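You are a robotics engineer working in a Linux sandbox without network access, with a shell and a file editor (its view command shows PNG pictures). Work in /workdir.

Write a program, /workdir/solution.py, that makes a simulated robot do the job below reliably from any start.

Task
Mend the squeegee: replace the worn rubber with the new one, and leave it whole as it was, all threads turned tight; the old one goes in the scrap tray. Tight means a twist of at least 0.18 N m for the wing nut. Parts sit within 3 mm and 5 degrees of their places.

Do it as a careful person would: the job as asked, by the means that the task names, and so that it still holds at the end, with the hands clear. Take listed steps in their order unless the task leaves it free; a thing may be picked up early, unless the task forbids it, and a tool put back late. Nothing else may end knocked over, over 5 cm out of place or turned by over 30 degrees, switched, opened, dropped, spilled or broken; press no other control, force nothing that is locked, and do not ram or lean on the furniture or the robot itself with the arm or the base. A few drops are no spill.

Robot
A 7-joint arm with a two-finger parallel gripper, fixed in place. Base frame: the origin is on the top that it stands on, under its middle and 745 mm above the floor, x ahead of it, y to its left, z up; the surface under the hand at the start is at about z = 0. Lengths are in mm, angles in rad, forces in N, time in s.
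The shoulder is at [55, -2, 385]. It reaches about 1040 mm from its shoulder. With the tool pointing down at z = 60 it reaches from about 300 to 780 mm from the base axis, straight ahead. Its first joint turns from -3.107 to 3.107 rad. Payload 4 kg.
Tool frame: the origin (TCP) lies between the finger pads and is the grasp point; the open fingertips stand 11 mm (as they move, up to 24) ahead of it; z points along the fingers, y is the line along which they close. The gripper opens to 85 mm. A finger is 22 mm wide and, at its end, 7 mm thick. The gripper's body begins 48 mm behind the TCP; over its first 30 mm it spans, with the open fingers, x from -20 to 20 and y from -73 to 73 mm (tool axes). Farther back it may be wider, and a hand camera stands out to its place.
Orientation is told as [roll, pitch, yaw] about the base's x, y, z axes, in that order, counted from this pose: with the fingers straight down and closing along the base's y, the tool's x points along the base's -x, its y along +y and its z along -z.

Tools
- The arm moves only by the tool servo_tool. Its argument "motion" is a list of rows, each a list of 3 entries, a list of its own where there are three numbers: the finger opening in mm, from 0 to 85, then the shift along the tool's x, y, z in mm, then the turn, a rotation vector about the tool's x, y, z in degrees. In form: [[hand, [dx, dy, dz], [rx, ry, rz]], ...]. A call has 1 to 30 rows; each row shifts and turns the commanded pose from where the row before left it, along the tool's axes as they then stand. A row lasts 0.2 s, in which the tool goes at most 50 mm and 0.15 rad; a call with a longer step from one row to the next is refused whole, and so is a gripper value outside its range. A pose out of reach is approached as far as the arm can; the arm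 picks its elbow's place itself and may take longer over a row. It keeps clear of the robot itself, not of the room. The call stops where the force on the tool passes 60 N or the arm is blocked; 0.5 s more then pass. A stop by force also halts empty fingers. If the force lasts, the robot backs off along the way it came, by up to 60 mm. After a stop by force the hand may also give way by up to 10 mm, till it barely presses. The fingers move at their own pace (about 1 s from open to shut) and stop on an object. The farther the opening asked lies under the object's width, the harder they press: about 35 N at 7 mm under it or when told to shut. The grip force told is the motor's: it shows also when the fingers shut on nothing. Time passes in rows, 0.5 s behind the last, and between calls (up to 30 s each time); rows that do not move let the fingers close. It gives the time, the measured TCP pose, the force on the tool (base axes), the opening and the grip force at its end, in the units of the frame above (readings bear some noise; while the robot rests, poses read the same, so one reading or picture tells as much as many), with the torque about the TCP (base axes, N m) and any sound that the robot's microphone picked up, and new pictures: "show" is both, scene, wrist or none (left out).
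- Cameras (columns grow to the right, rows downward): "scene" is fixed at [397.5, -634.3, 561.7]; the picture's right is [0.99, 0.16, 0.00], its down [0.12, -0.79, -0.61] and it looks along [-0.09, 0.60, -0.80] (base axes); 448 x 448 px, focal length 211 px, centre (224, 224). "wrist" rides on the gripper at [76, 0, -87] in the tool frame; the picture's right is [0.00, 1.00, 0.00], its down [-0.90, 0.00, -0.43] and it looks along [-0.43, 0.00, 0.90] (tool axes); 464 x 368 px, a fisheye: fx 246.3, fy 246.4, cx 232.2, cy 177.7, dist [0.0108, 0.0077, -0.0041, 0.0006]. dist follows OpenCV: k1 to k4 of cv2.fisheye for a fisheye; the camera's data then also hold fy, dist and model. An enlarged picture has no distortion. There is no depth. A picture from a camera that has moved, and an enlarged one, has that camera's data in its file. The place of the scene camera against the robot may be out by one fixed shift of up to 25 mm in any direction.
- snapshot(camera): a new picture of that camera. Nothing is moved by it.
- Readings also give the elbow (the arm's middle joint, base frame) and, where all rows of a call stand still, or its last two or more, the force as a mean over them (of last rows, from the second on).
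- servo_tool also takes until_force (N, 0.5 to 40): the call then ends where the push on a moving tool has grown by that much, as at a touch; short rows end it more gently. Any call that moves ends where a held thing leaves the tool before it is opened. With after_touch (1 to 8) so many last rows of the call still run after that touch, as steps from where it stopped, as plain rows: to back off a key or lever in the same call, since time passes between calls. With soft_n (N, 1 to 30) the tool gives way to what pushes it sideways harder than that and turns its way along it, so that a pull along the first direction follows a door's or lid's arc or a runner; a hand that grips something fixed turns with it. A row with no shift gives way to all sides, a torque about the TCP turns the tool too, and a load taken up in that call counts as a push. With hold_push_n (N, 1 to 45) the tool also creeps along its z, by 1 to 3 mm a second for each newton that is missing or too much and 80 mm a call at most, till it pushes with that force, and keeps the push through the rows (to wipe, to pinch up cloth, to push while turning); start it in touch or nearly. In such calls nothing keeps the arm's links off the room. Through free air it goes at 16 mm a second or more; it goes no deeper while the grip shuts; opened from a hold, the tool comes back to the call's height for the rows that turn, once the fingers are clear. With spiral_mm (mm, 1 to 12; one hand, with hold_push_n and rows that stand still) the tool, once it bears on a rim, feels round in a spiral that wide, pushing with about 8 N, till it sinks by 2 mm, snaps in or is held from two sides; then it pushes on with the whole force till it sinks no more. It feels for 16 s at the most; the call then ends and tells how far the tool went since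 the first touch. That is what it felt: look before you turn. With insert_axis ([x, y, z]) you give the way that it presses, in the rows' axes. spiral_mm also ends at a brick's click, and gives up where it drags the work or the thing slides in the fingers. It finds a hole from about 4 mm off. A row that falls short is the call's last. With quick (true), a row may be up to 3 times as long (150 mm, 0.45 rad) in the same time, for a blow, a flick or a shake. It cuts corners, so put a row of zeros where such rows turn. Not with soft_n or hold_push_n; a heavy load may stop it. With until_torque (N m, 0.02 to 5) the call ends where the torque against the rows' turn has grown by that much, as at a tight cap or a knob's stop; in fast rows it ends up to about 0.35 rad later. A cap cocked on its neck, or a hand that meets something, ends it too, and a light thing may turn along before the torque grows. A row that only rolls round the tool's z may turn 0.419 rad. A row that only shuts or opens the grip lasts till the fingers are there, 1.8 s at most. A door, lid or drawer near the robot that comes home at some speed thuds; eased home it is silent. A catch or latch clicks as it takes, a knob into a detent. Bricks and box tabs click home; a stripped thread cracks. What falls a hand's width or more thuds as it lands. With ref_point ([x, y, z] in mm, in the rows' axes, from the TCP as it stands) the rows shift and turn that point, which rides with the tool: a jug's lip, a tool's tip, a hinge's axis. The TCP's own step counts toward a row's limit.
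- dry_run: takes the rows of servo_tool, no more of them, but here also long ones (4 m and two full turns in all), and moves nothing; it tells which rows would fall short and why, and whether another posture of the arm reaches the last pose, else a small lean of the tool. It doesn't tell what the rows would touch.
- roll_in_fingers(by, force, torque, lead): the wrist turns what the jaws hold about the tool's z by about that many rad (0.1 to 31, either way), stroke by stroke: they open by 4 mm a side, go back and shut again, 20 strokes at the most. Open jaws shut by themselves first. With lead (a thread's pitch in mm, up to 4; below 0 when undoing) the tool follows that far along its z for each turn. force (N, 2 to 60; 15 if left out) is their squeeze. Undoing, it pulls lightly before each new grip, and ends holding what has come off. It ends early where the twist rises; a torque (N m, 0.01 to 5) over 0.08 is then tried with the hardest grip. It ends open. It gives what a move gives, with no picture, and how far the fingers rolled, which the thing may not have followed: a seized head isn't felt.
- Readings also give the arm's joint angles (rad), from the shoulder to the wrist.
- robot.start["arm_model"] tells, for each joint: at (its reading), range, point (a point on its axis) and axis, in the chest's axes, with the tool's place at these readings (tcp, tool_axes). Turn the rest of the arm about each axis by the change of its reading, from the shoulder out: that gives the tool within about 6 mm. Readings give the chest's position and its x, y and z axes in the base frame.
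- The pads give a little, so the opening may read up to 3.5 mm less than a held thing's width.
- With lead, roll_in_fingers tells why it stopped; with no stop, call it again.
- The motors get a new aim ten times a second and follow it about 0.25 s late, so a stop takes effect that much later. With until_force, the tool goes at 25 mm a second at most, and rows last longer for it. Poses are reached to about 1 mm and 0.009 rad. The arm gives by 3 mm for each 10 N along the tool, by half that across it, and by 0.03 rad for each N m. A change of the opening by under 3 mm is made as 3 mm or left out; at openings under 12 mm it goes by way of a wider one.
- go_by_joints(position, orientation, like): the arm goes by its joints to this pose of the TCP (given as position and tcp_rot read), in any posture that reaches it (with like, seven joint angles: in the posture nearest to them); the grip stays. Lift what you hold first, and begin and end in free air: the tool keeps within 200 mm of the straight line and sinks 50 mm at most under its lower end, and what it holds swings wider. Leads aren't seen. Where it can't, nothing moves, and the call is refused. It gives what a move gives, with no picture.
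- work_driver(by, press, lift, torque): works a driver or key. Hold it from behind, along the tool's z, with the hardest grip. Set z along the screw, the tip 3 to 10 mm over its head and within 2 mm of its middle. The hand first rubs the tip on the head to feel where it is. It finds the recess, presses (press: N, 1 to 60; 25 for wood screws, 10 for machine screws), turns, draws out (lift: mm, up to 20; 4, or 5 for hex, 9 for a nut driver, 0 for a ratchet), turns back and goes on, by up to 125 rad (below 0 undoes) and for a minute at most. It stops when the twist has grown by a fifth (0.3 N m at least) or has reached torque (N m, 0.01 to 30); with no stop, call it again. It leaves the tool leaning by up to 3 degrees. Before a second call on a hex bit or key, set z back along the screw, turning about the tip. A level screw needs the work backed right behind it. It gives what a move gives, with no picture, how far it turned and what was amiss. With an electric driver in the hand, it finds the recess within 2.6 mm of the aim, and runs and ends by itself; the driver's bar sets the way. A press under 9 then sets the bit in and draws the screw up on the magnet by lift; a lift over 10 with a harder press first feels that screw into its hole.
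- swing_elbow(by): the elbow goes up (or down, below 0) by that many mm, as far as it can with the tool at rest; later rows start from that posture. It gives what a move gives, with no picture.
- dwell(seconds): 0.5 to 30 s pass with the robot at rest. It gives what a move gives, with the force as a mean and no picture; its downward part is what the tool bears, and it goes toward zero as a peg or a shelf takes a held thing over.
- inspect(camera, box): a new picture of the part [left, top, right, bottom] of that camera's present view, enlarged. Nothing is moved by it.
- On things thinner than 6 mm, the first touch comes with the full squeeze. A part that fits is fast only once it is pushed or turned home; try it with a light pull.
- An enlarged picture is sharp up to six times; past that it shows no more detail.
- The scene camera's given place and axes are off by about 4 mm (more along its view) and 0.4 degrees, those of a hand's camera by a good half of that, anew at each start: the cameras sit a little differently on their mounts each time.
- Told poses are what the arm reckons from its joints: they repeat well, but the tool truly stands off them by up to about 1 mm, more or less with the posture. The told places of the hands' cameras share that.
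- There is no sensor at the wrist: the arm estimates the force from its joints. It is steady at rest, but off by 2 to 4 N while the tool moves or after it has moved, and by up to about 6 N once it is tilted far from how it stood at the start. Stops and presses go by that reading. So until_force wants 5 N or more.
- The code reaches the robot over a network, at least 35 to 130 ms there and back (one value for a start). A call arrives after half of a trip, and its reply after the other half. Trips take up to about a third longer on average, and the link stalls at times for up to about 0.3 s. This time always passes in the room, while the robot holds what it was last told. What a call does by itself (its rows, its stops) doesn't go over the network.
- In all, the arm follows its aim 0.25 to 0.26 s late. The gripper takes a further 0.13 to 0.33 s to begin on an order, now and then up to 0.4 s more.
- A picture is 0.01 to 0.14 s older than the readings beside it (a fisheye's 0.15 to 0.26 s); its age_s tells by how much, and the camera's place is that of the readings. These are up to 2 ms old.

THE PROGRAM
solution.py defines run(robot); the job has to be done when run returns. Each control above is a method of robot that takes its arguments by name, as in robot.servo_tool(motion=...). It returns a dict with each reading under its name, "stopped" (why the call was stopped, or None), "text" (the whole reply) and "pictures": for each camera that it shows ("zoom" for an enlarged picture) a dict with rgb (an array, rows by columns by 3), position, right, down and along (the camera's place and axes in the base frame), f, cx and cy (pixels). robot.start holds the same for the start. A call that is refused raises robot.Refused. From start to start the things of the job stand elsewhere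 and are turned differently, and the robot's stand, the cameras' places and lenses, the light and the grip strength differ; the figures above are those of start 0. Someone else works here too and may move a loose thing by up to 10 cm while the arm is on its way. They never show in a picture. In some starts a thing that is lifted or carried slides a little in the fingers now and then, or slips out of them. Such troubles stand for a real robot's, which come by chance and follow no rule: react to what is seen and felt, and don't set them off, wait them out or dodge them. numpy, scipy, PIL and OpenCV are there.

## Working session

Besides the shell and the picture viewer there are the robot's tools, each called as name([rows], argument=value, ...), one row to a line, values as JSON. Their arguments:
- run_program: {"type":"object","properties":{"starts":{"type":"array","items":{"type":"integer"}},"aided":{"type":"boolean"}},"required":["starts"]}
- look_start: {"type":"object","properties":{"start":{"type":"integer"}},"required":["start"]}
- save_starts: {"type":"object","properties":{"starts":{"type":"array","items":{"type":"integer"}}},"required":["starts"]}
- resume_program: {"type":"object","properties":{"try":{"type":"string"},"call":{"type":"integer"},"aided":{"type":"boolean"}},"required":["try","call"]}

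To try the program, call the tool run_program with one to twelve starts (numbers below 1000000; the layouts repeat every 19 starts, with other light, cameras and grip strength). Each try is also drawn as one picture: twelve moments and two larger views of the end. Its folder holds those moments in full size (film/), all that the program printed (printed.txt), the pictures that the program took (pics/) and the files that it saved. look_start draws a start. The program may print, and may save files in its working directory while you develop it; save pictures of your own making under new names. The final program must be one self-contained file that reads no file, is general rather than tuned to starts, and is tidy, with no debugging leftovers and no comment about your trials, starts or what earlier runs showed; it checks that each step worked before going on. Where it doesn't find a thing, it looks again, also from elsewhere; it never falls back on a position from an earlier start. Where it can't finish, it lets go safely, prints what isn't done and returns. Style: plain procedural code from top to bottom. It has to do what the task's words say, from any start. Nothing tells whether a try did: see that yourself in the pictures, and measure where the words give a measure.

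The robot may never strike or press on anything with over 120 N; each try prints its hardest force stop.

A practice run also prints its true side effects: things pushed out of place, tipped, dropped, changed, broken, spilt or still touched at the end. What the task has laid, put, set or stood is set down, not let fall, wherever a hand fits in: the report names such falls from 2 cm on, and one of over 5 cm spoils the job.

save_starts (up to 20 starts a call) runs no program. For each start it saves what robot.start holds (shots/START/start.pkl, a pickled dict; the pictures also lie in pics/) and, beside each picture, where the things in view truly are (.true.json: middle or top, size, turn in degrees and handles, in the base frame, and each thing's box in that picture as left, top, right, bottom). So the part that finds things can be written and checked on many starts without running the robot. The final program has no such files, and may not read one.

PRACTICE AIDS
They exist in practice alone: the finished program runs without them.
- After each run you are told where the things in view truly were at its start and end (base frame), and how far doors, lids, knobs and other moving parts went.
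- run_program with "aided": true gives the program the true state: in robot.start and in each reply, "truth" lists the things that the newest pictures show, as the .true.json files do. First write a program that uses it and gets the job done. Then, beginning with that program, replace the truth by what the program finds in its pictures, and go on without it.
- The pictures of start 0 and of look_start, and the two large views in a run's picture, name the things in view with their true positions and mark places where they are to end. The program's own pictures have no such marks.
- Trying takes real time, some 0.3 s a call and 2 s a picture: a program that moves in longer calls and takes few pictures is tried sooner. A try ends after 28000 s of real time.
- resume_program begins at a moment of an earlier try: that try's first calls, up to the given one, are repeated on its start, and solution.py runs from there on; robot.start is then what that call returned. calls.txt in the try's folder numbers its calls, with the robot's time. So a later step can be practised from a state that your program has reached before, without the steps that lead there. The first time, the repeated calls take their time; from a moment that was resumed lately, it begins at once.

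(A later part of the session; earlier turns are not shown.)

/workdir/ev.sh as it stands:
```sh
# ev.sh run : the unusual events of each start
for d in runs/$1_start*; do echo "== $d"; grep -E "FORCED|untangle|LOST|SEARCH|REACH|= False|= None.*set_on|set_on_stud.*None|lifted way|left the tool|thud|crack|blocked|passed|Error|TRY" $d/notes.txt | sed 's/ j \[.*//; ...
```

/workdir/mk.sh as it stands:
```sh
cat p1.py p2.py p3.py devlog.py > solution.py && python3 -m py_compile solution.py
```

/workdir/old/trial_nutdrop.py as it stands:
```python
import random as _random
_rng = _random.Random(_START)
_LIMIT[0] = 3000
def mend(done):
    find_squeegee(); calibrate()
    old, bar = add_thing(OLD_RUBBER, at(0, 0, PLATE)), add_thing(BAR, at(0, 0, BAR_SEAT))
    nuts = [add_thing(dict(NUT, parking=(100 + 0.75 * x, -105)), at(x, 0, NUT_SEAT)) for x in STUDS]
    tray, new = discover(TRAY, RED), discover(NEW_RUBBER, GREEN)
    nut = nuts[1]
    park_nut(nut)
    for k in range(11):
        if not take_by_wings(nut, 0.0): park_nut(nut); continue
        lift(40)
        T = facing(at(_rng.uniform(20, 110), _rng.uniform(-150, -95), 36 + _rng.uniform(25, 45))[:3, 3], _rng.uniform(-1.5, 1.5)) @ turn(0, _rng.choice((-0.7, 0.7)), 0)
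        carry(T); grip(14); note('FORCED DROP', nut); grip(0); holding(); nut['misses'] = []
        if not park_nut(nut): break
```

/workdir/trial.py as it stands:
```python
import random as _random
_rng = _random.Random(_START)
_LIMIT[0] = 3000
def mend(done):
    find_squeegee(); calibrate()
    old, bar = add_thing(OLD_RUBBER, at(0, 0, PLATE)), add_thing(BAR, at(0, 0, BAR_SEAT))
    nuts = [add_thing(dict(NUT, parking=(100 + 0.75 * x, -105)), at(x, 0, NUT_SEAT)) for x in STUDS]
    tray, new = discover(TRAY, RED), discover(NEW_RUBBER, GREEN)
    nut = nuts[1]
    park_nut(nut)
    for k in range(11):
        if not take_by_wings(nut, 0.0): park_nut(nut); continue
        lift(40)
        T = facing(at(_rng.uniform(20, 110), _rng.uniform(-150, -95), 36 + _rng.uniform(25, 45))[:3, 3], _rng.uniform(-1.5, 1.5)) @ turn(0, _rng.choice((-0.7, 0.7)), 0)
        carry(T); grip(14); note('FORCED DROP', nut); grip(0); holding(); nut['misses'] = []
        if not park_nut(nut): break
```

run_program(starts=[570,573,577,581], aided=true)

```text
start 570: the program ran to its end; ended at 714 s after 432 calls; force stops 0; side effects: none; picture: runs/018_start570/film.png
truly, at the start (base frame, mm): new rubber middle [48.0, -285.0, 14.0], turned -118.0 degrees; clamp bar middle [360.0, -235.0, 39.0], turned 0.0 degrees; wing nut middle [285.0, -235.0, 54.0], turned 0.0 degrees; wing nut middle [360.0, -235.0, 54.0], turned 0.0 degrees; wing nut middle [435.0, -235.0, 54.0], turned 0.0 degrees; worn rubber middle [360.0, -246.0, 29.0], turned 0.0 degrees; scrap top [680.0, -235.0, 4.0], turned 0.0 degrees; wooden rest middle [-1.0, -192.0, 8.0], turned 7.0 degrees; squeegee handle middle [360.0, -200.0, 34.0], turned 0.0 degrees
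truly, at the end (base frame, mm): new rubber middle [48.0, -285.0, 14.0], turned -118.0 degrees; clamp bar middle [361.0, -235.0, 39.0], turned 0.0 degrees; wing nut middle [286.0, -235.0, 54.0], turned 0.0 degrees; wing nut middle [385.0, -372.0, 9.0], turned 47.0 degrees; wing nut middle [436.0, -235.0, 54.0], turned 0.0 degrees; worn rubber middle [361.0, -246.0, 29.0], turned 0.0 degrees; scrap top [680.0, -235.0, 4.0], turned 0.0 degrees; squeegee handle middle [361.0, -200.0, 34.0], turned 0.0 degrees; scrap tray middle [680.0, -235.0, 13.0], turned 0.0 degrees
The squeegee is mended.

start 573: the program ran to its end; ended at 499 s after 313 calls; force stops 0; side effects: none; picture: runs/018_start573/film.png
truly, at the start (base frame, mm): new rubber middle [318.0, -381.0, 5.0], turned -173.0 degrees; clamp bar middle [460.0, -135.0, 39.0], turned 0.0 degrees; wing nut middle [385.0, -135.0, 54.0], turned 0.0 degrees; wing nut middle [460.0, -135.0, 54.0], turned 0.0 degrees; wing nut middle [535.0, -135.0, 54.0], turned 0.0 degrees; worn rubber middle [460.0, -146.0, 29.0], turned 0.0 degrees; scrap top [780.0, -135.0, 4.0], turned 0.0 degrees; wooden rest middle [306.0, -265.0, 8.0], turned -31.0 degrees; squeegee handle middle [460.0, -100.0, 34.0], turned 0.0 degrees
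truly, at the end (base frame, mm): new rubber middle [318.0, -381.0, 5.0], turned -173.0 degrees; clamp bar middle [460.0, -135.0, 39.0], turned 0.0 degrees; wing nut middle [533.0, -217.0, 9.0], turned -72.0 degrees; wing nut middle [535.0, -135.0, 54.0], turned 0.0 degrees; worn rubber middle [460.0, -146.0, 29.0], turned 0.0 degrees; scrap top [780.0, -135.0, 4.0], turned 0.0 degrees; squeegee handle middle [460.0, -100.0, 34.0], turned 0.0 degrees; wooden rest middle [306.0, -265.0, 8.0], turned -31.0 degrees; scrap tray middle [780.0, -135.0, 13.0], turned 0.0 degrees; leaflet middle [379.0, 186.0, 133.0], turned -3.0 degrees
The squeegee is mended.

start 577: the program ran to its end; ended at 588 s after 364 calls; force stops 0; side effects: none; picture: runs/018_start577/film.png
truly, at the start (base frame, mm): new rubber middle [243.0, -351.0, 5.0], turned 165.0 degrees; clamp bar middle [460.0, -235.0, 39.0], turned 0.0 degrees; wing nut middle [385.0, -235.0, 54.0], turned 0.0 degrees; wing nut middle [460.0, -235.0, 54.0], turned 0.0 degrees; wing nut middle [535.0, -235.0, 54.0], turned 0.0 degrees; worn rubber middle [460.0, -246.0, 29.0], turned 0.0 degrees; scrap top [780.0, -235.0, 4.0], turned 0.0 degrees; squeegee handle middle [460.0, -200.0, 34.0], turned 0.0 degrees; wooden rest middle [140.0, -256.0, 8.0], turned 0.0 degrees
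truly, at the end (base frame, mm): new rubber middle [243.0, -351.0, 5.0], turned 165.0 degrees; clamp bar middle [460.0, -236.0, 39.0], turned 0.0 degrees; wing nut middle [490.0, -360.0, 9.0], turned -102.0 degrees; wing nut middle [535.0, -236.0, 54.0], turned 0.0 degrees; worn rubber middle [460.0, -247.0, 29.0], turned 0.0 degrees; scrap top [780.0, -235.0, 4.0], turned 0.0 degrees; squeegee handle middle [460.0, -200.0, 34.0], turned 0.0 degrees; scrap tray middle [780.0, -235.0, 13.0], turned 0.0 degrees; wooden rest middle [140.0, -256.0, 8.0], turned 0.0 degrees; leaflet middle [454.0, 69.0, 133.0], turned -13.0 degrees
The squeegee is mended.

start 581: the program ran to its end; ended at 637 s after 416 calls; force stops 0; side effects: none; picture: runs/018_start581/film.png
truly, at the start (base frame, mm): new rubber middle [386.0, 207.0, 5.0], turned 76.0 degrees; clamp bar middle [285.0, 360.0, 39.0], turned 90.0 degrees; wing nut middle [285.0, 285.0, 54.0], turned 90.0 degrees; wing nut middle [285.0, 360.0, 54.0], turned 90.0 degrees; wing nut middle [285.0, 435.0, 54.0], turned 90.0 degrees; worn rubber middle [296.0, 360.0, 29.0], turned 90.0 degrees; scrap top [285.0, 680.0, 4.0], turned 90.0 degrees; wooden rest middle [314.0, 52.0, 8.0], turned 98.0 degrees; squeegee handle middle [249.0, 360.0, 34.0], turned 90.0 degrees
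truly, at the end (base frame, mm): new rubber middle [386.0, 207.0, 5.0], turned 76.0 degrees; clamp bar middle [285.0, 360.0, 39.0], turned 90.0 degrees; wing nut middle [432.0, 408.0, 9.0], turned -89.0 degrees; wing nut middle [285.0, 435.0, 54.0], turned 90.0 degrees; worn rubber middle [296.0, 360.0, 29.0], turned 90.0 degrees; scrap top [285.0, 680.0, 4.0], turned 90.0 degrees; squeegee handle middle [250.0, 360.0, 34.0], turned 90.0 degrees; scrap tray middle [285.0, 680.0, 13.0], turned 90.0 degrees; wooden rest middle [314.0, 52.0, 8.0], turned 98.0 degrees
The squeegee is mended.
```

```bash
cd /workdir; python3 t30.py 8; grep -c "FORCED" runs/018*/notes.txt; grep -h "study" runs/018_start570/notes.txt | cut -c1-120 | sed -n 5,30p
```

```text
8570 199 T op 43 w 34.4 tilt 114 lean 0.19 yt -0.01 low 1.1 x [-0.  4.  0.  5.] y 0.2 dep [2. 1. 2. 1.] Nz 9.1 ez 0.3 dz 0.4
8570 290 T op 43 w 34.4 tilt 99 lean 0.22 yt -0.01 low 0.8 x [ 8. 12.  8. 12.] y 0.4 dep [2. 2. 8. 8.] Nz 7.0 ez -0.4 dz 0.2
8577 246 T op 43 w 34.3 tilt 98 lean 0.21 yt 0.01 low 0.3 x [4. 9. 4. 9.] y -0.2 dep [ 3.  4. 10. 10.] Nz 8.8 ez 1.6 dz 0.9
8581 264 F op 43 w 13.9 tilt 97 lean 0.30 yt 0.00 low 0.5 x [4. 9. 4. 8.] y -0.2 dep [8. 8. 2. 3.] Nz 7.5 ez 0.4 dz 4.0
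8581 292 T op 43 w 34.3 tilt 115 lean 0.49 yt 0.01 low 0.7 x [4. 9. 4. 9.] y -0.6 dep [3. 3. 3. 3.] Nz 10.9 ez 2.0 dz 1.0
runs/018_start570/notes.txt:11
runs/018_start573/notes.txt:11
runs/018_start577/notes.txt:11
runs/018_start581/notes.txt:11
130 244  study a wing nut = (0.77 <99.2 -106.0 -0.0 y-150.2 t0.0>) err [0.8, -0.1, 0.2] yaw -0 tilt 0
147 267  study a wing nut = (0.79 <47.3 -138.2 -0.0 y22.5 t0.0>) err [0.9, -0.3, 0.2] yaw -0 tilt 0
176 304  study a wing nut = (0.3 <66.3 -69.6 0.0 y-37.1 t0.0>) err [6.9, 8.2, 4.2] yaw -1 tilt 114
185 317  study a wing nut = (0.82 <55.5 -85.2 9.4 y144.4 t114.2>) err [1.0, -0.4, 0.6] yaw 0 tilt 114
194 331  study a wing nut = (0.81 <55.3 -84.9 9.1 y144.2 t114.2>) err [0.8, -0.2, 0.3] yaw 0 tilt 114
219 371  study a wing nut = (0.73 <117.1 -102.8 -0.0 y-97.1 t0.0>) err [0.8, 0.1, 0.2] yaw -0 tilt 0
238 409  study a wing nut = (0.8 <81.1 -152.8 -0.0 y-9.5 t0.0>) err [0.8, 0.1, 0.2] yaw -1 tilt 0
267 449  study a wing nut = (0.39 <66.5 -63.0 4.1 y-170.6 t6.9>) err [11.2, -3.0, 7.2] yaw 2 tilt 98
276 462  study a wing nut = (0.84 <58.4 -69.7 7.7 y-172.2 t98.5>) err [1.0, -0.7, 0.3] yaw 1 tilt 98
285 478  study a wing nut = (0.84 <58.0 -69.1 7.0 y-171.8 t98.7>) err [0.5, -0.2, -0.4] yaw 1 tilt 98
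304 514  study a wing nut = (0.73 <101.0 -122.8 -0.0 y-100.9 t0.0>) err [0.7, 0.1, 0.2] yaw 0 tilt 0
323 557  study a wing nut = (0.79 <69.6 -121.5 0.0 y-6.1 t0.0>) err [0.3, 0.4, 0.2] yaw -0 tilt 0
340 580  study a wing nut = (0.77 <132.7 -131.0 -0.0 y-157.4 t0.0>) err [0.4, -0.1, 0.2] yaw -0 tilt 0
357 606  study a wing nut = (0.72 <69.5 -129.3 0.0 y90.0 t0.0>) err [1.2, -0.5, 0.2] yaw -0 tilt 0
374 630  study a wing nut = (0.71 <66.8 -127.9 -0.0 y-117.2 t0.0>) err [0.5, -0.0, 0.2] yaw -0 tilt 0
391 652  study a wing nut = (0.74 <82.5 -132.9 -0.0 y51.2 t0.0>) err [1.1, -0.1, 0.2] yaw -1 tilt 0
414 685  study a wing nut = (0.77 <63.9 -131.6 -0.0 y24.6 t0.0>) err [0.6, 0.3, 0.2] yaw -0 tilt 0
431 711  study a wing nut = (0.7 <25.4 -137.1 0.0 y-132.6 t0.0>) err [1.0, -0.2, 0.2] yaw 0 tilt 0
```

```bash
cd /workdir && sed -i 's/36 + _rng.uniform(25, 45))\[:3, 3\], _rng.uniform(-1.5, 1.5)) @ turn(0, _rng.choice((-0.7, 0.7)), 0)/_rng.uniform(52, 62))[:3, 3], _rng.uniform(-1.5, 1.5)) @ turn(_rng.choice((-0.95, 0.95)), 0, 0)/; s/_rng.uniform(-150, -95)/_rng.uniform(-170, -130)/' trial.py && cat trial.py | tail -4 && cp trial.py old/trial_nutdrop.py && sh mk.sh
```

```text
        lift(40)
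        T = facing(at(_rng.uniform(20, 110), _rng.uniform(-170, -130), _rng.uniform(52, 62))[:3, 3], _rng.uniform(-1.5, 1.5)) @ turn(_rng.choice((-0.95, 0.95)), 0, 0)
        carry(T); grip(14); note('FORCED DROP', nut); grip(0); holding(); nut['misses'] = []
        if not park_nut(nut): break
```

run_program(starts=[571,572,575,583], aided=true)

```text
start 571: the program ran to its end; ended at 1160 s after 723 calls; force stops 0; side effects: none; picture: runs/019_start571/film.png
truly, at the start (base frame, mm): new rubber middle [179.0, 306.0, 21.0], turned 1.0 degrees; clamp bar middle [460.0, 215.0, 39.0], turned 0.0 degrees; wing nut middle [460.0, 215.0, 54.0], turned 0.0 degrees; wing nut middle [535.0, 215.0, 54.0], turned 0.0 degrees; worn rubber middle [460.0, 204.0, 29.0], turned 0.0 degrees; scrap top [780.0, 215.0, 4.0], turned 0.0 degrees; wooden rest middle [179.0, 306.0, 8.0], turned 1.0 degrees; squeegee handle middle [460.0, 250.0, 34.0], turned 0.0 degrees; leaflet middle [543.0, 459.0, 133.0], turned -2.0 degrees
truly, at the end (base frame, mm): new rubber middle [179.0, 306.0, 21.0], turned 1.0 degrees; clamp bar middle [461.0, 215.0, 39.0], turned 0.0 degrees; wing nut middle [614.0, 102.0, 9.0], turned 121.0 degrees; wing nut middle [536.0, 215.0, 54.0], turned 0.0 degrees; worn rubber middle [461.0, 204.0, 29.0], turned 0.0 degrees; scrap top [780.0, 215.0, 4.0], turned 0.0 degrees; scrap tray middle [780.0, 215.0, 13.0], turned 0.0 degrees; squeegee handle middle [460.0, 250.0, 34.0], turned 0.0 degrees; leaflet middle [543.0, 459.0, 133.0], turned -2.0 degrees
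The squeegee is mended.

start 572: the program ran to its end; ended at 894 s after 577 calls; force stops 0; side effects: none; picture: runs/019_start572/film.png
truly, at the start (base frame, mm): new rubber middle [200.0, 301.0, 14.0], turned 91.0 degrees; clamp bar middle [360.0, 215.0, 39.0], turned 0.0 degrees; wing nut middle [285.0, 215.0, 54.0], turned 0.0 degrees; worn rubber middle [360.0, 204.0, 29.0], turned 0.0 degrees; scrap top [680.0, 215.0, 4.0], turned 0.0 degrees; wooden rest middle [40.0, 194.0, 8.0], turned 0.0 degrees; squeegee handle middle [360.0, 250.0, 34.0], turned 0.0 degrees; leaflet middle [481.0, 485.0, 133.0], turned 6.0 degrees
truly, at the end (base frame, mm): new rubber middle [200.0, 301.0, 14.0], turned 91.0 degrees; clamp bar middle [359.0, 215.0, 39.0], turned 0.0 degrees; wing nut middle [456.0, 109.0, 9.0], turned 109.0 degrees; wing nut middle [434.0, 215.0, 54.0], turned 0.0 degrees; worn rubber middle [359.0, 204.0, 29.0], turned 0.0 degrees; scrap top [680.0, 215.0, 4.0], turned 0.0 degrees; squeegee handle middle [359.0, 250.0, 34.0], turned 0.0 degrees; scrap tray middle [680.0, 215.0, 13.0], turned 0.0 degrees; leaflet middle [481.0, 485.0, 133.0], turned 6.0 degrees
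The squeegee is mended.

start 575: the program ran to its end; ended at 1403 s after 879 calls; force stops 0; side effects: none; picture: runs/019_start575/film.png
truly, at the start (base frame, mm): new rubber middle [294.0, 277.0, 14.0], turned -81.0 degrees; clamp bar middle [460.0, 215.0, 39.0], turned 0.0 degrees; wing nut middle [385.0, 215.0, 54.0], turned 0.0 degrees; wing nut middle [460.0, 215.0, 54.0], turned 0.0 degrees; wing nut middle [535.0, 215.0, 54.0], turned 0.0 degrees; worn rubber middle [460.0, 204.0, 29.0], turned 0.0 degrees; scrap top [780.0, 215.0, 4.0], turned 0.0 degrees; leaflet middle [546.0, 528.0, 133.0], turned 5.0 degrees; squeegee handle middle [460.0, 250.0, 34.0], turned 0.0 degrees; wooden rest middle [140.0, 194.0, 8.0], turned 0.0 degrees
truly, at the end (base frame, mm): new rubber middle [294.0, 277.0, 14.0], turned -81.0 degrees; clamp bar middle [460.0, 215.0, 39.0], turned 0.0 degrees; wing nut middle [385.0, 215.0, 54.0], turned 0.0 degrees; wing nut middle [565.0, 110.0, 9.0], turned 98.0 degrees; wing nut middle [535.0, 216.0, 54.0], turned 0.0 degrees; worn rubber middle [460.0, 204.0, 29.0], turned 0.0 degrees; scrap top [780.0, 215.0, 4.0], turned 0.0 degrees; squeegee handle middle [460.0, 251.0, 34.0], turned 0.0 degrees; scrap tray middle [780.0, 215.0, 13.0], turned 0.0 degrees; leaflet middle [546.0, 528.0, 133.0], turned 5.0 degrees
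The squeegee is mended.

start 583: the program ran to its end; ended at 1597 s after 1019 calls; force stops 0; side effects: none; picture: runs/019_start583/film.png
truly, at the start (base frame, mm): new rubber middle [142.0, -297.0, 21.0], turned 2.0 degrees; clamp bar middle [460.0, -235.0, 39.0], turned 0.0 degrees; wing nut middle [385.0, -235.0, 54.0], turned 0.0 degrees; wing nut middle [460.0, -235.0, 54.0], turned 0.0 degrees; wing nut middle [535.0, -235.0, 54.0], turned 0.0 degrees; worn rubber middle [460.0, -246.0, 29.0], turned 0.0 degrees; scrap top [780.0, -235.0, 4.0], turned 0.0 degrees; wooden rest middle [142.0, -297.0, 8.0], turned 2.0 degrees; squeegee handle middle [460.0, -200.0, 34.0], turned 0.0 degrees
truly, at the end (base frame, mm): new rubber middle [142.0, -297.0, 21.0], turned 2.0 degrees; clamp bar middle [459.0, -235.0, 39.0], turned 0.0 degrees; wing nut middle [384.0, -235.0, 54.0], turned 0.0 degrees; wing nut middle [555.0, -338.0, 9.0], turned -90.0 degrees; wing nut middle [534.0, -235.0, 54.0], turned 0.0 degrees; worn rubber middle [459.0, -246.0, 29.0], turned 0.0 degrees; scrap top [780.0, -235.0, 4.0], turned 0.0 degrees; squeegee handle middle [459.0, -200.0, 34.0], turned 0.0 degrees; scrap tray middle [780.0, -235.0, 13.0], turned 0.0 degrees; leaflet middle [593.0, 81.0, 133.0], turned 0.0 degrees
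The squeegee is mended.
```

```bash
cd /workdir; python3 t30.py 9 | cut -c1-150; grep -c "FORCED" runs/019*/notes.txt; grep -c "SEARCH" runs/019*/notes.txt;  grep -c "candidate" runs/019*/notes.txt
```

```text
9571 166 T op 43 w 34.4 tilt 114 lean 0.30 yt -0.01 low 0.7 x [0. 5. 0. 5.] y -0.1 dep [3. 2. 3. 2.] Nz 10.7 ez 1.8 dz 0.7
9571 265 T op 43 w 34.4 tilt 112 lean 0.46 yt -0.03 low 0.8 x [ 6. 11.  6. 11.] y 1.0 dep [1. 2. 1. 2.] Nz 8.5 ez -0.0 dz 0.3
9571 331 T op 43 w 34.4 tilt 99 lean 0.22 yt -0.00 low 0.5 x [3. 7. 3. 7.] y 1.0 dep [10. 10.  3.  4.] Nz 9.5 ez 2.1 dz 0.8
9571 397 T op 43 w 34.4 tilt 98 lean 0.21 yt -0.04 low 0.7 x [ 6. 11.  6. 11.] y 0.2 dep [8. 8. 2. 2.] Nz 8.0 ez 0.8 dz 0.5
9571 451 T op 43 w 34.4 tilt 115 lean 0.50 yt 0.03 low 0.5 x [4. 9. 4. 9.] y -0.9 dep [3. 3. 2. 3.] Nz 11.2 ez 2.2 dz 0.6
9571 505 F op 43 w 10.0 tilt 118 lean 0.54 yt 0.06 low 0.3 x [ 6. 10.  5. 10.] y -0.3 dep [-2. -1.  1.  1.] Nz 9.4 ez -0.0 dz 2.5
9571 533 T op 43 w 34.4 tilt 98 lean 0.21 yt -0.00 low 0.9 x [4. 9. 4. 9.] y 1.4 dep [6. 6. 0. 1.] Nz 5.9 ez -1.4 dz 0.5
9571 588 T op 43 w 34.4 tilt 98 lean 0.18 yt -0.00 low -0.0 x [-1.  4. -1.  4.] y -1.2 dep [2. 2. 8. 8.] Nz 7.6 ez 0.3 dz 1.3
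9571 642 T op 43 w 34.4 tilt 114 lean 0.49 yt 0.01 low 0.7 x [ 5. 10.  5. 10.] y -0.8 dep [3. 3. 2. 3.] Nz 10.1 ez 1.3 dz 0.4
9571 708 T op 43 w 34.4 tilt 115 lean 0.49 yt 0.01 low 0.6 x [3. 8. 3. 8.] y -0.5 dep [4. 4. 4. 4.] Nz 12.0 ez 3.2 dz 0.5
9572 176 T op 43 w 34.4 tilt 120 lean 0.52 yt 0.03 low 0.2 x [ 5. 10.  5.  9.] y 0.3 dep [1. 1. 5. 5.] Nz 11.3 ez 1.7 dz 0.7
9572 242 T op 43 w 34.4 tilt 99 lean 0.23 yt -0.03 low 1.7 x [4. 9. 4. 9.] y -0.4 dep [6. 7. 0. 1.] Nz 7.9 ez 0.5 dz 0.0
9572 308 T op 43 w 34.4 tilt 102 lean 0.26 yt -0.03 low 1.5 x [ 9. 13.  8. 13.] y 0.7 dep [7. 7. 1. 2.] Nz 8.6 ez 0.6 dz -0.2
9572 441 T op 43 w 34.4 tilt 114 lean 0.49 yt -0.01 low 0.9 x [ 5. 10.  5. 10.] y -0.0 dep [3. 4. 3. 4.] Nz 10.5 ez 1.7 dz 0.1
9572 548 T op 43 w 34.4 tilt 99 lean 0.23 yt 0.00 low 0.6 x [4. 8. 4. 8.] y -0.3 dep [2. 3. 8. 8.] Nz 8.3 ez 0.8 dz 0.7
9575 174 T op 43 w 34.4 tilt 115 lean 0.50 yt 0.00 low 0.3 x [5. 9. 4. 9.] y -0.1 dep [2. 3. 3. 3.] Nz 9.6 ez 0.8 dz 0.5
9575 228 T op 43 w 34.0 tilt 98 lean 0.51 yt 0.01 low 0.5 x [ 7. 11.  7. 11.] y -0.6 dep [ 8. 10.  2.  3.] Nz 7.8 ez 0.5 dz 0.2
9575 267 T op 43 w 34.0 tilt 99 lean 0.42 yt 0.00 low 0.9 x [ 7. 12.  7. 12.] y 0.5 dep [6. 7. 0. 1.] Nz 6.1 ez -1.3 dz 0.4
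9575 321 F op 43 w 10.0 tilt 116 lean 0.53 yt -0.05 low 1.5 x [ 7. 11.  7. 12.] y 0.4 dep [ 1.  1. -3. -3.] Nz 8.2 ez -0.9 dz 2.3
9575 349 T op 43 w 34.4 tilt 114 lean 0.49 yt -0.01 low 1.0 x [ 6. 10.  6. 10.] y -0.1 dep [2. 2. 2. 2.] Nz 9.2 ez 0.4 dz 0.2
9575 403 T op 43 w 34.4 tilt 115 lean 0.50 yt 0.02 low 0.9 x [4. 8. 4. 9.] y -0.2 dep [3. 3. 2. 3.] Nz 11.0 ez 2.1 dz 0.5
9575 458 F op 43 w 0.0 tilt 118 lean 0.59 yt -0.09 low 1.3 x [ 7. 11.  7. 11.] y 0.2 dep [ 0.  1. -1. -0.] Nz 10.5 ez 1.2 dz 1.3
9575 486 T op 43 w 34.4 tilt 114 lean 0.49 yt -0.01 low 1.1 x [ 5. 10.  5. 10.] y -0.9 dep [2. 2. 2. 2.] Nz 9.6 ez 0.9 dz -0.1
9575 548 T op 43 w 34.4 tilt 114 lean 0.49 yt -0.01 low 0.7 x [ 5. 10.  5. 10.] y 0.8 dep [2. 3. 3. 3.] Nz 9.8 ez 1.0 dz 0.2
9575 614 T op 43 w 34.4 tilt 115 lean 0.50 yt 0.00 low 1.6 x [ 7. 11.  6. 11.] y 0.5 dep [1. 2. 3. 3.] Nz 9.7 ez 0.9 dz -0.3
9575 668 T op 43 w 34.4 tilt 115 lean 0.50 yt -0.01 low 1.2 x [ 5. 10.  5. 10.] y 0.2 dep [2. 2. 2. 2.] Nz 9.8 ez 1.0 dz -0.1
9575 728 T op 43 w 34.4 tilt 99 lean 0.32 yt -0.00 low 0.5 x [3. 7. 3. 8.] y -0.1 dep [8. 9. 2. 3.] Nz 8.8 ez 1.3 dz 0.6
9575 782 T op 43 w 34.4 tilt 115 lean 0.49 yt -0.01 low 1.3 x [ 6. 10.  5. 10.] y 0.0 dep [2. 2. 2. 2.] Nz 9.8 ez 1.0 dz 0.0
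9575 836 F op 43 w 10.4 tilt 118 lean 0.55 yt 0.03 low 1.4 x [ 6. 11.  6. 11.] y 0.7 dep [3. 3. 3. 3.] Nz 12.1 ez 2.7 dz 2.3
9575 864 T op 43 w 34.4 tilt 99 lean 0.41 yt -0.00 low 0.7 x [ 7. 12.  7. 11.] y 0.5 dep [6. 7. 0. 2.] Nz 6.1 ez -1.3 dz 0.4
9583 177 T op 43 w 34.4 tilt 115 lean 0.50 yt 0.02 low 0.4 x [ 6. 10.  5. 10.] y 0.7 dep [2. 2. 2. 3.] Nz 9.5 ez 0.6 dz 0.9
9583 232 F op 43 w 20.8 tilt 97 lean 0.31 yt 0.01 low 0.7 x [4. 8. 4. 8.] y -0.7 dep [8. 8. 2. 3.] Nz 8.0 ez 0.8 dz 4.1
9583 260 T op 43 w 34.4 tilt 115 lean 0.50 yt 0.02 low 0.8 x [4. 9. 5. 9.] y -1.0 dep [4. 4. 3. 4.] Nz 11.5 ez 2.7 dz -0.1
9583 321 T op 43 w 33.9 tilt 98 lean 0.21 yt 0.02 low 0.3 x [ 7. 11.  7. 11.] y 0.5 dep [9. 9. 3. 3.] Nz 8.2 ez 0.9 dz 1.1
9583 388 T op 43 w 34.4 tilt 115 lean 0.29 yt -0.02 low -0.1 x [-2.  3. -2.  3.] y 0.7 dep [5. 4. 5. 4.] Nz 12.6 ez 3.7 dz 0.9
9583 450 T op 43 w 34.4 tilt 114 lean 0.50 yt -0.01 low 1.3 x [ 5. 10.  6. 10.] y 0.4 dep [2. 2. 2. 2.] Nz 10.0 ez 1.2 dz 0.1
9583 510 T op 43 w 34.4 tilt 115 lean 0.30 yt -0.01 low 0.6 x [0. 5. 0. 5.] y 0.4 dep [4. 3. 3. 3.] Nz 11.5 ez 2.6 dz 0.5
9583 570 F op 43 w 9.1 tilt 99 lean 0.22 yt 0.02 low 1.5 x [4. 8. 4. 8.] y 0.3 dep [1. 1. 7. 7.] Nz 8.0 ez 0.6 dz 4.9
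9583 598 F op 43 w 13.1 tilt 98 lean 0.31 yt 0.00 low 1.2 x [4. 9. 4. 9.] y 0.1 dep [ 5.  6. -1.  0.] Nz 5.9 ez -1.3 dz 3.5
9583 626 F op 43 w 13.1 tilt 98 lean 0.21 yt 0.06 low 1.0 x [1. 6. 1. 5.] y -0.0 dep [-3. -2.  4.  4.] Nz 5.8 ez -1.5 dz 3.0
9583 654 F op 43 w 10.9 tilt 99 lean 0.22 yt 0.00 low 0.9 x [-3.  2. -3.  2.] y 0.6 dep [ 6.  6. -0.  0.] Nz 7.2 ez -0.2 dz 1.1
9583 682 F op 43 w 13.1 tilt 94 lean 0.29 yt 0.01 low 0.5 x [ 5. 10.  6. 10.] y 2.3 dep [ 3.  4. -2. -1.] Nz 2.9 ez -3.8 dz 3.1
9583 710 T op 43 w 33.9 tilt 99 lean 0.32 yt -0.00 low 0.8 x [4. 8. 4. 8.] y 0.3 dep [7. 8. 1. 2.] Nz 7.7 ez 0.3 dz 0.3
9583 746 T op 43 w 34.4 tilt 98 lean 0.23 yt 0.05 low 0.3 x [ 8. 12.  7. 12.] y 0.4 dep [-0.  0.  6.  6.] Nz 6.0 ez -1.4 dz 0.3
9583 813 T op 43 w 34.4 tilt 114 lean 0.49 yt -0.01 low 1.0 x [ 5. 10.  5. 10.] y 1.5 dep [3. 3. 3. 3.] Nz 10.2 ez 1.5 dz -0.1
9583 874 T op 43 w 34.4 tilt 111 lean 0.26 yt -0.03 low 0.1 x [-0.  4. -0.  4.] y 0.8 dep [3. 3. 4. 3.] Nz 10.2 ez 1.8 dz 0.5
9583 937 T op 43 w 34.4 tilt 115 lean 0.49 yt 0.01 low 0.7 x [4. 8. 4. 8.] y -0.2 dep [4. 4. 4. 4.] Nz 11.6 ez 2.8 dz 0.0
9583 1004 T op 43 w 34.4 tilt 114 lean 0.50 yt -0.02 low 0.8 x [4. 9. 4. 9.] y -0.1 dep [3. 3. 3. 4.] Nz 11.1 ez 2.3 dz -0.1
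runs/019_start571/notes.txt:11
runs/019_start572/notes.txt:5
runs/019_start575/notes.txt:11
runs/019_start583/notes.txt:11
runs/019_start571/notes.txt:9
runs/019_start572/notes.txt:6
runs/019_start575/notes.txt:12
runs/019_start583/notes.txt:12
runs/019_start571/notes.txt:9
runs/019_start572/notes.txt:9
runs/019_start575/notes.txt:12
runs/019_start583/notes.txt:12
```

```bash
cd /workdir && grep -v "stroke" runs/019_start572/notes.txt | tail -32 | cut -c1-170
```

```text
543 842  study a wing nut = (0.81 <21.2 -166.5 7.9 y-146.7 t98.8>) err [-0.1, -0.5, 0.5] yaw 0 tilt 98
548 854   take a wing nut = True ([-3.65, 18.61, 9.09] lean 1.5 roll 1.71 p [373.8, 59.1, 25.2] F [0.8, 0.0, 5.0] Tz 0.14 w 34.4 j [0.9, 1.0, 0.6, 2.3, 1.2, -0.3, 0.5])
550 857  pick_up_nut a wing nut = True
550 857  > stand_nut a wing nut <99.0 -105.0 0.0 y-0.0 t0.0>
554 866       STOP row 16: touch () p [442.9, 102.0, 20.5] F [0.0, -0.5, -0.1] Tz -0.11 w 34.4 j [-1.0, 2.0, -0.6, 2.4, 0.6, -1.2, 1.5]
554 870   lower <84.5 -113.7 18.8 y30.0 t118.1> = 1.74 p [442.9, 102.0, 20.5] F [0.0, -0.5, -0.1] Tz -0.11 w 34.4 j [-1.0, 2.0, -0.6, 2.4, 0.6, -1.2, 1.5]
556 871      STOP  (REACH: row 2 (row 2: joint 4 at its end ; short by 9.0 mm and 0.0 rad)) p [431.6, 94.3, 47.2] F [-0.2, 0.3, -0.9] Tz -0.18 w 48.8 j [-1.2, 2.0, -0.7, 
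556 873  stand_nut = None
557 873       STOP  (REACH: row 1 (row 1: joint 4 at its end ; short by 28.0 mm and 0.0 rad)) p [431.7, 94.3, 48.1] F [-0.4, 1.2, -1.1] Tz -0.26 w 85.1 j [-1.2, 2.1, -0.7
558 875       STOP  (REACH: row 1 (row 1: joint 2, 4 at its end ; short by 3.0 mm and 0.122 rad)) p [431.5, 94.2, 46.5] F [0.3, -1.3, -1.1] Tz 0.08 w 84.8 j [-1.4, 2.2, -
558 876   go_to <54.4 -122.1 76.0 y-69.0 t180.0> = False p [431.5, 94.2, 46.5] F [0.3, -1.3, -1.1] Tz 0.08 w 84.8 j [-1.4, 2.2, -0.8, 2.5, 0.2, -1.0, 2.1]
561 878       STOP  (REACH: row 1 (row 1: joint 2, 4 at its end ; short by 28.0 mm and 0.0 rad)) p [432.7, 94.5, 48.5] F [-0.3, -1.1, -0.7] Tz 0.07 w 84.8 j [-1.4, 2.2, -
562 879       STOP  (REACH: row 1 (row 1: joint 2, 4 at its end ; short by 3.0 mm and 0.14 rad)) p [433.2, 94.6, 47.8] F [-1.0, -2.2, -0.2] Tz 0.22 w 84.8 j [-1.4, 2.2, -
562 880   go_to <99.0 -105.0 76.0 y-69.0 t180.0> = False p [433.2, 94.6, 47.8] F [-1.0, -2.2, -0.2] Tz 0.22 w 84.8 j [-1.4, 2.2, -0.8, 2.5, 0.2, -1.0, 2.1]
564 881  study a wing nut = (0.76 <96.4 -105.2 0.0 y109.3 t0.0>) err [-0.9, 0.8, 0.2] yaw 0 tilt 0
564 881 park_nut = True
565 881  in_reach <96.4 -105.2 36.0 y-70.7 t180.0> = False
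566 881  in_reach <96.4 -105.2 36.0 y109.3 t180.0> = False
567 881      STOP  (REACH: row 1 (row 1: joint 2, 4 at its end ; short by 23.0 mm and 0.0 rad)) p [434.5, 93.6, 48.8] F [-0.3, -1.0, 0.6] Tz 0.2 w 16.3 j [-1.4, 2.2, -0.8
568 884      STOP  (REACH: row 1 (row 1: joint 2, 4 at its end ; short by 3.0 mm and 0.122 rad)) p [434.4, 93.3, 47.4] F [0.3, -0.9, 1.1] Tz 0.15 w 16.3 j [-1.4, 2.2, -0.
568 885  go_to <96.4 -105.2 72.0 y-70.7 t180.0> = False p [434.4, 93.3, 47.4] F [0.3, -0.9, 1.1] Tz 0.15 w 16.3 j [-1.4, 2.2, -0.8, 2.5, 0.2, -1.0, 2.1]
568 885 take a wing nut = False ([-3.65, 18.61, 9.09] lean 1.5 roll 0.77 p [434.4, 93.3, 47.4] F [0.3, -0.9, 1.1] Tz 0.15 w 16.3 j [-1.4, 2.2, -0.8, 2.5, 0.2, -1.0, 2.1])
568 885 > park_nut a wing nut
569 885       STOP  (REACH: row 1 (row 1: joint 2, 4 at its end ; short by 27.0 mm and 0.0 rad)) p [435.6, 93.6, 49.3] F [-1.0, -2.0, 0.1] Tz 0.08 w 70.4 j [-1.4, 2.2, -0
570 887       STOP  (REACH: row 1 (row 1: joint 2, 4 at its end ; short by 3.0 mm and 0.14 rad)) p [436.3, 93.6, 48.7] F [-1.4, -2.1, 0.1] Tz 0.03 w 85.1 j [-1.4, 2.2, -0
570 887   go_to <51.3 -121.0 76.0 y-70.7 t180.0> = False p [436.3, 93.6, 48.7] F [-1.4, -2.1, 0.1] Tz 0.03 w 85.1 j [-1.4, 2.2, -0.8, 2.5, 0.2, -1.0, 2.1]
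573 888       STOP  (REACH: row 1 (row 1: joint 2, 4 at its end ; short by 26.0 mm and 0.0 rad)) p [436.7, 93.9, 50.2] F [-0.2, -1.1, 1.2] Tz 0.04 w 85.1 j [-1.4, 2.2, -0
574 890       STOP  (REACH: row 1 (row 1: joint 2, 4 at its end ; short by 3.0 mm and 0.122 rad)) p [436.9, 93.6, 50.1] F [0.8, -1.6, 1.2] Tz 0.15 w 85.1 j [-1.4, 2.2, -0
574 890   go_to <96.4 -105.2 76.0 y-70.7 t180.0> = False p [436.9, 93.6, 50.1] F [0.8, -1.6, 1.2] Tz 0.15 w 85.1 j [-1.4, 2.2, -0.8, 2.5, 0.2, -1.0, 2.1]
576 892  study a wing nut = (0.77 <96.2 -105.2 0.0 y-70.6 t0.0>) err [-1.1, 0.8, 0.2] yaw 0 tilt 0
576 892 park_nut = True
577 892    STOP  (REACH: row 1 (row 1: joint 2, 4 at its end ; short by 27.0 mm and 0.0 rad)) p [437.8, 92.5, 51.2] F [0.3, -0.8, 1.4] Tz 0.08 w 85.1 j [-1.4, 2.2, -0.8, 
```

```bash
cd /workdir && grep -c REACH runs/019*/notes.txt; grep -h "REACH\|untangle\|go_to" runs/019_start{571,575,583}/notes.txt | cut -c1-200 | head -30; for s in 571 575 583; do grep -h "lower" runs/019_start$s/notes.txt | sed 's/.* j //' | tr '\n' ' '; echo; done
```

```text
runs/019_start571/notes.txt:13
runs/019_start572/notes.txt:59
runs/019_start575/notes.txt:6
runs/019_start583/notes.txt:15
193 343     STOP  (REACH: row 27 (row 27: joint 4, 5, 6 at its end ; short by 3.0 mm and 0.052 rad)) p [491.8, 83.6, 75.9] F [-1.4, -0.1, -0.5] Tz -0.06 w 3.7 j [-0.6, 2.2, -1.3, 2.5, 3.1, 2.0, -0.1]
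198 359    STOP  (REACH: row 1 (row 1: joint 4, 5 at its end ; short by 8.0 mm and 0.0 rad)) p [484.3, 81.9, 58.5] F [-1.5, 0.0, -0.7] Tz -0.19 w 15.9 j [-0.4, 1.8, -0.8, 2.5, 3.1, 2.0, -0.6]
199 360        STOP  (REACH: row 1 (row 1: joint 4, 5 at its end ; short by 38.0 mm and 0.0 rad)) p [485.6, 82.4, 60.4] F [0.0, -0.9, -0.6] Tz 0.0 w 15.9 j [-0.4, 1.8, -0.8, 2.5, 3.1, 2.0, -0.6]
200 361        STOP  (REACH: row 1 (row 1: joint 4, 5, 6 at its end ; short by 10.0 mm and 0.07 rad)) p [485.6, 82.4, 67.1] F [-0.5, 0.1, 1.1] Tz -0.19 w 15.9 j [-0.5, 2.0, -1.1, 2.5, 3.1, 2.0, -0.3]
200 362    go_to <0.0 -150.0 280.0 y9.0 t180.0> = False p [485.6, 82.4, 67.1] F [-0.5, 0.1, 1.1] Tz -0.19 w 15.9 j [-0.5, 2.0, -1.1, 2.5, 3.1, 2.0, -0.3]
200 362   untangle = True p [485.6, 82.4, 67.1] F [-0.5, 0.1, 1.1] Tz -0.19 w 15.9 j [-0.5, 2.0, -1.1, 2.5, 3.1, 2.0, -0.3]
201 362       STOP  (REACH: row 1 (row 1: joint 4, 5, 6 at its end ; short by 7.0 mm and 0.0 rad)) p [487.0, 82.8, 69.5] F [0.5, 1.9, -2.1] Tz -0.33 w 85.1 j [-0.5, 2.0, -1.1, 2.5, 3.0, 2.1, -0.3]
231 408     STOP  (REACH: row 9 (row 9: joint 6 at its end ; short by 1.0 mm and 0.07 rad)) p [523.7, 78.5, 77.0] F [-0.5, 1.0, 0.2] Tz 0.08 w 3.7 j [-0.1, 1.6, -0.8, 0.5, 0.6, 2.1, 1.2]
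232 410     STOP  (REACH: row 1 (row 1: joint 6 at its end ; short by 15.0 mm and 0.052 rad)) p [524.3, 78.3, 73.7] F [-1.0, -0.9, 0.8] Tz -0.09 w 3.7 j [-0.0, 1.6, -0.6, 0.4, 0.4, 2.1, 1.3]
232 411 go_to <64.0 -137.6 58.2 y87.2 t125.6> = False p [524.3, 78.3, 73.7] F [-1.0, -0.9, 0.8] Tz -0.09 w 3.7 j [-0.0, 1.6, -0.6, 0.4, 0.4, 2.1, 1.3]
236 415    STOP  (REACH: row 2 (row 2: joint 6 at its end ; short by 12.0 mm and 0.0 rad)) p [528.3, 77.9, 87.6] F [-0.1, -0.9, 1.5] Tz -0.1 w 15.9 j [0.1, 1.5, -0.2, 0.4, 0.0, 2.1, 1.4]
537 866       STOP  (REACH: row 1 (row 1: joint 2, 5 at its end ; short by 10.0 mm and 0.017 rad)) p [546.2, 111.9, 52.4] F [-1.0, 2.0, -1.4] Tz -0.53 w 34.4 j [1.6, 2.2, 1.2, 2.4, -3.1, 1.1, 0.9]
538 868       STOP  (REACH: row 1 (row 1: joint 2, 5 at its end ; short by 12.0 mm and 0.017 rad)) p [545.8, 113.1, 43.7] F [-1.0, 3.2, 0.0] Tz -0.66 w 34.4 j [1.6, 2.2, 1.2, 2.3, -3.1, 1.0, 0.9]
554 895     STOP  (REACH: row 28 (row 28: joint 6 at its end ; short by 1.0 mm and 0.105 rad)) p [533.4, 79.6, 76.7] F [-0.9, -0.4, 2.1] Tz 0.05 w 3.7 j [0.3, 1.6, 0.2, 0.4, -0.0, 2.1, -1.1]
555 902     STOP  (REACH: row 1 (row 1: joint 6 at its end ; short by 5.0 mm and 0.07 rad)) p [531.3, 78.7, 74.4] F [-1.8, -3.0, 0.6] Tz -0.21 w 3.7 j [0.3, 1.6, 0.2, 0.4, -0.0, 2.1, -1.2]
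555 903 go_to <71.2 -138.2 62.0 y-64.7 t125.6> = False p [531.3, 78.7, 74.4] F [-1.8, -3.0, 0.6] Tz -0.21 w 3.7 j [0.3, 1.6, 0.2, 0.4, -0.0, 2.1, -1.2]
559 907    STOP  (REACH: row 1 (row 1: joint 6 at its end ; short by 7.0 mm and 0.0 rad)) p [532.7, 79.2, 81.2] F [0.9, -1.4, 0.4] Tz -0.25 w 15.9 j [0.3, 1.6, 0.2, 0.4, -0.0, 2.1, -1.2]
142 267       STOP  (REACH: row 6 (row 6: joint 7 at its end ; short by 6.0 mm and 0.07 rad)) p [555.0, 76.0, 95.6] F [-0.2, 1.8, -1.2] Tz -0.08 w 85.1 j [-0.3, 1.0, -0.8, 2.0, -1.6, -0.7, 3.1]
143 269       STOP  (REACH: row 1 (row 1: joint 7 at its end ; short by 12.0 mm and 0.105 rad)) p [555.1, 76.0, 95.6] F [-0.7, 1.0, -1.4] Tz -0.04 w 85.1 j [-0.3, 1.0, -0.8, 2.0, -1.6, -0.7, 3.1]
143 270   go_to <124.2 -141.7 76.0 y84.1 t180.0> = False p [555.1, 76.0, 95.6] F [-0.7, 1.0, -1.4] Tz -0.04 w 85.1 j [-0.3, 1.0, -0.8, 2.0, -1.6, -0.7, 3.1]
146 271        STOP  (REACH: row 1 (row 1: joint 7 at its end ; short by 31.0 mm and 0.0 rad)) p [555.5, 75.5, 101.5] F [-0.4, 0.5, -0.3] Tz -0.05 w 85.1 j [-0.4, 1.0, -0.9, 2.0, -1.6, -0.8, 3.1]
148 284   untangle = True p [460.4, 64.3, 280.4] F [-0.9, -0.6, -0.9] Tz -0.06 w 85.1 j [-0.1, 0.4, -0.3, 1.8, 0.2, 0.9, -0.2]
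424 702     STOP  (REACH: row 22 (row 22: joint 6 at its end ; short by 3.0 mm and 0.07 rad)) p [568.7, 81.7, 77.2] F [0.6, -1.1, -1.4] Tz -0.1 w 3.7 j [-0.0, 1.6, -0.4, 0.3, 0.2, 2.1, 0.9]
425 707     STOP  (REACH: row 1 (row 1: joint 6 at its end ; short by 5.0 mm and 0.105 rad)) p [567.7, 81.9, 76.7] F [-1.0, -1.8, 0.3] Tz -0.24 w 3.7 j [0.0, 1.6, -0.3, 0.3, 0.0, 2.0, 0.9]
425 708 go_to <101.5 -133.5 58.6 y78.4 t125.6> = False p [567.7, 81.9, 76.7] F [-1.0, -1.8, 0.3] Tz -0.24 w 3.7 j [0.0, 1.6, -0.3, 0.3, 0.0, 2.0, 0.9]
429 712    STOP  (REACH: row 2 (row 2: joint 6 at its end ; short by 6.0 mm and 0.017 rad)) p [574.4, 79.1, 97.3] F [-1.2, -1.0, 0.0] Tz -0.1 w 15.9 j [0.0, 1.5, -0.1, 0.3, -0.1, 2.0, 1.0]
499 823   untangle = True p [460.2, 64.5, 281.0] F [-1.4, 1.1, 0.3] Tz 0.07 w 85.1 j [-0.1, 0.4, -0.4, 1.8, 0.2, 1.0, -0.2]
198 342     STOP  (REACH: row 15 (row 15: joint 4, 6 at its end ; short by 3.0 mm and 0.07 rad)) p [511.1, -367.7, 74.3] F [-0.8, -0.4, -1.7] Tz 0.03 w 3.5 j [-0.9, 1.7, 1.3, 0.0, -1.7, 2.0, 0.5]
199 350     STOP  (REACH: row 1 (row 1: joint 4, 6 at its end ; short by 3.0 mm and 0.07 rad)) p [509.0, -367.9, 71.6] F [-1.5, -0.3, -2.2] Tz 0.02 w 3.5 j [-0.9, 1.7, 1.3, 0.0, -1.7, 2.0, 0.6]
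199 351 go_to <37.5 -144.1 59.2 y4.0 t125.6> = False p [509.0, -367.9, 71.6] F [-1.5, -0.3, -2.2] Tz 0.02 w 3.5 j [-0.9, 1.7, 1.3, 0.0, -1.7, 2.0, 0.6]
[-0.1, 1.1, -0.6, 1.6, 0.9, 0.7, 0.7] [0.1, 1.5, 0.3, 2.2, 0.5, -1.7, 0.0] [0.7, 1.5, 0.3, 2.2, -0.4, -1.4, -0.5] [0.0, 1.5, 0.1, 2.2, 0.5, -1.6, 0.2] [-0.3, 1.6, -0.1, 2.4, 0.7, -1.6, 0.7] [0.3, 1.4, -0.1, 2.2, -0.3, -1.6, -0.1] [1.6, 2.2, 1.2, 2.3, -3.1, 1.0, 0.9] [0.7, 1.5, 0.3, 2.2, -0.4, -1.4, -0.6] [0.2, 1.4, -0.2, 2.1, -0.3, -1.5, 0.1] [-0.2, 1.4, -0.1, 2.1, 0.6, -1.3, 0.3] 
[0.1, 1.0, -0.2, 1.6, 0.3, 0.6, 1.1] [0.6, 1.5, 0.2, 2.3, -0.4, -1.5, -0.5] [0.2, 1.5, -0.3, 2.3, -0.3, -1.8, 0.1] [0.6, 1.5, 0.1, 2.3, -0.5, -1.6, -0.4] [-0.3, 1.4, -0.1, 2.1, 0.6, -1.3, 0.4] [-0.8, 1.8, -0.5, 2.4, 0.6, -1.2, 1.2] [0.7, 1.5, 0.3, 2.2, -0.4, -1.4, -0.6] [0.3, 1.5, -0.1, 2.3, -0.4, -1.7, -0.1] [-0.6, 1.6, -0.5, 2.2, 0.6, -1.2, 0.9] [-0.2, 1.6, -0.1, 2.3, 0.6, -1.6, 0.6] [0.6, 1.4, 0.2, 2.2, -0.4, -1.4, -0.4] [0.3, 1.5, -0.1, 2.3, -0.4, -1.7, -0.1] 
[-0.9, 1.2, -0.6, 1.2, 0.8, 0.9, 0.7] [-1.5, 1.5, -0.7, 1.8, 1.0, -0.5, 0.6] [-0.4, 1.6, 0.9, 1.9, -2.5, 1.8, 2.5] [-0.3, 1.6, 0.9, 1.7, -2.6, 1.6, 2.4] [-1.6, 1.9, -1.2, 1.7, -0.4, -0.2, 2.3] [-1.7, 1.7, -0.9, 1.8, 0.7, -0.3, 1.0] [-1.5, 1.7, -1.1, 1.3, 0.2, 0.7, 1.8] [-1.6, 1.7, -1.0, 1.8, 0.4, -0.3, 1.3] [-1.7, 1.8, -1.1, 1.6, -0.2, -0.0, 2.0] [-1.6, 1.9, -1.2, 1.7, -0.5, -0.2, 2.3] [-1.5, 1.5, -0.7, 1.8, 1.0, -0.5, 0.6] [-1.1, 1.3, -0.0, 1.8, 1.0, -1.1, 0.1] 
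```

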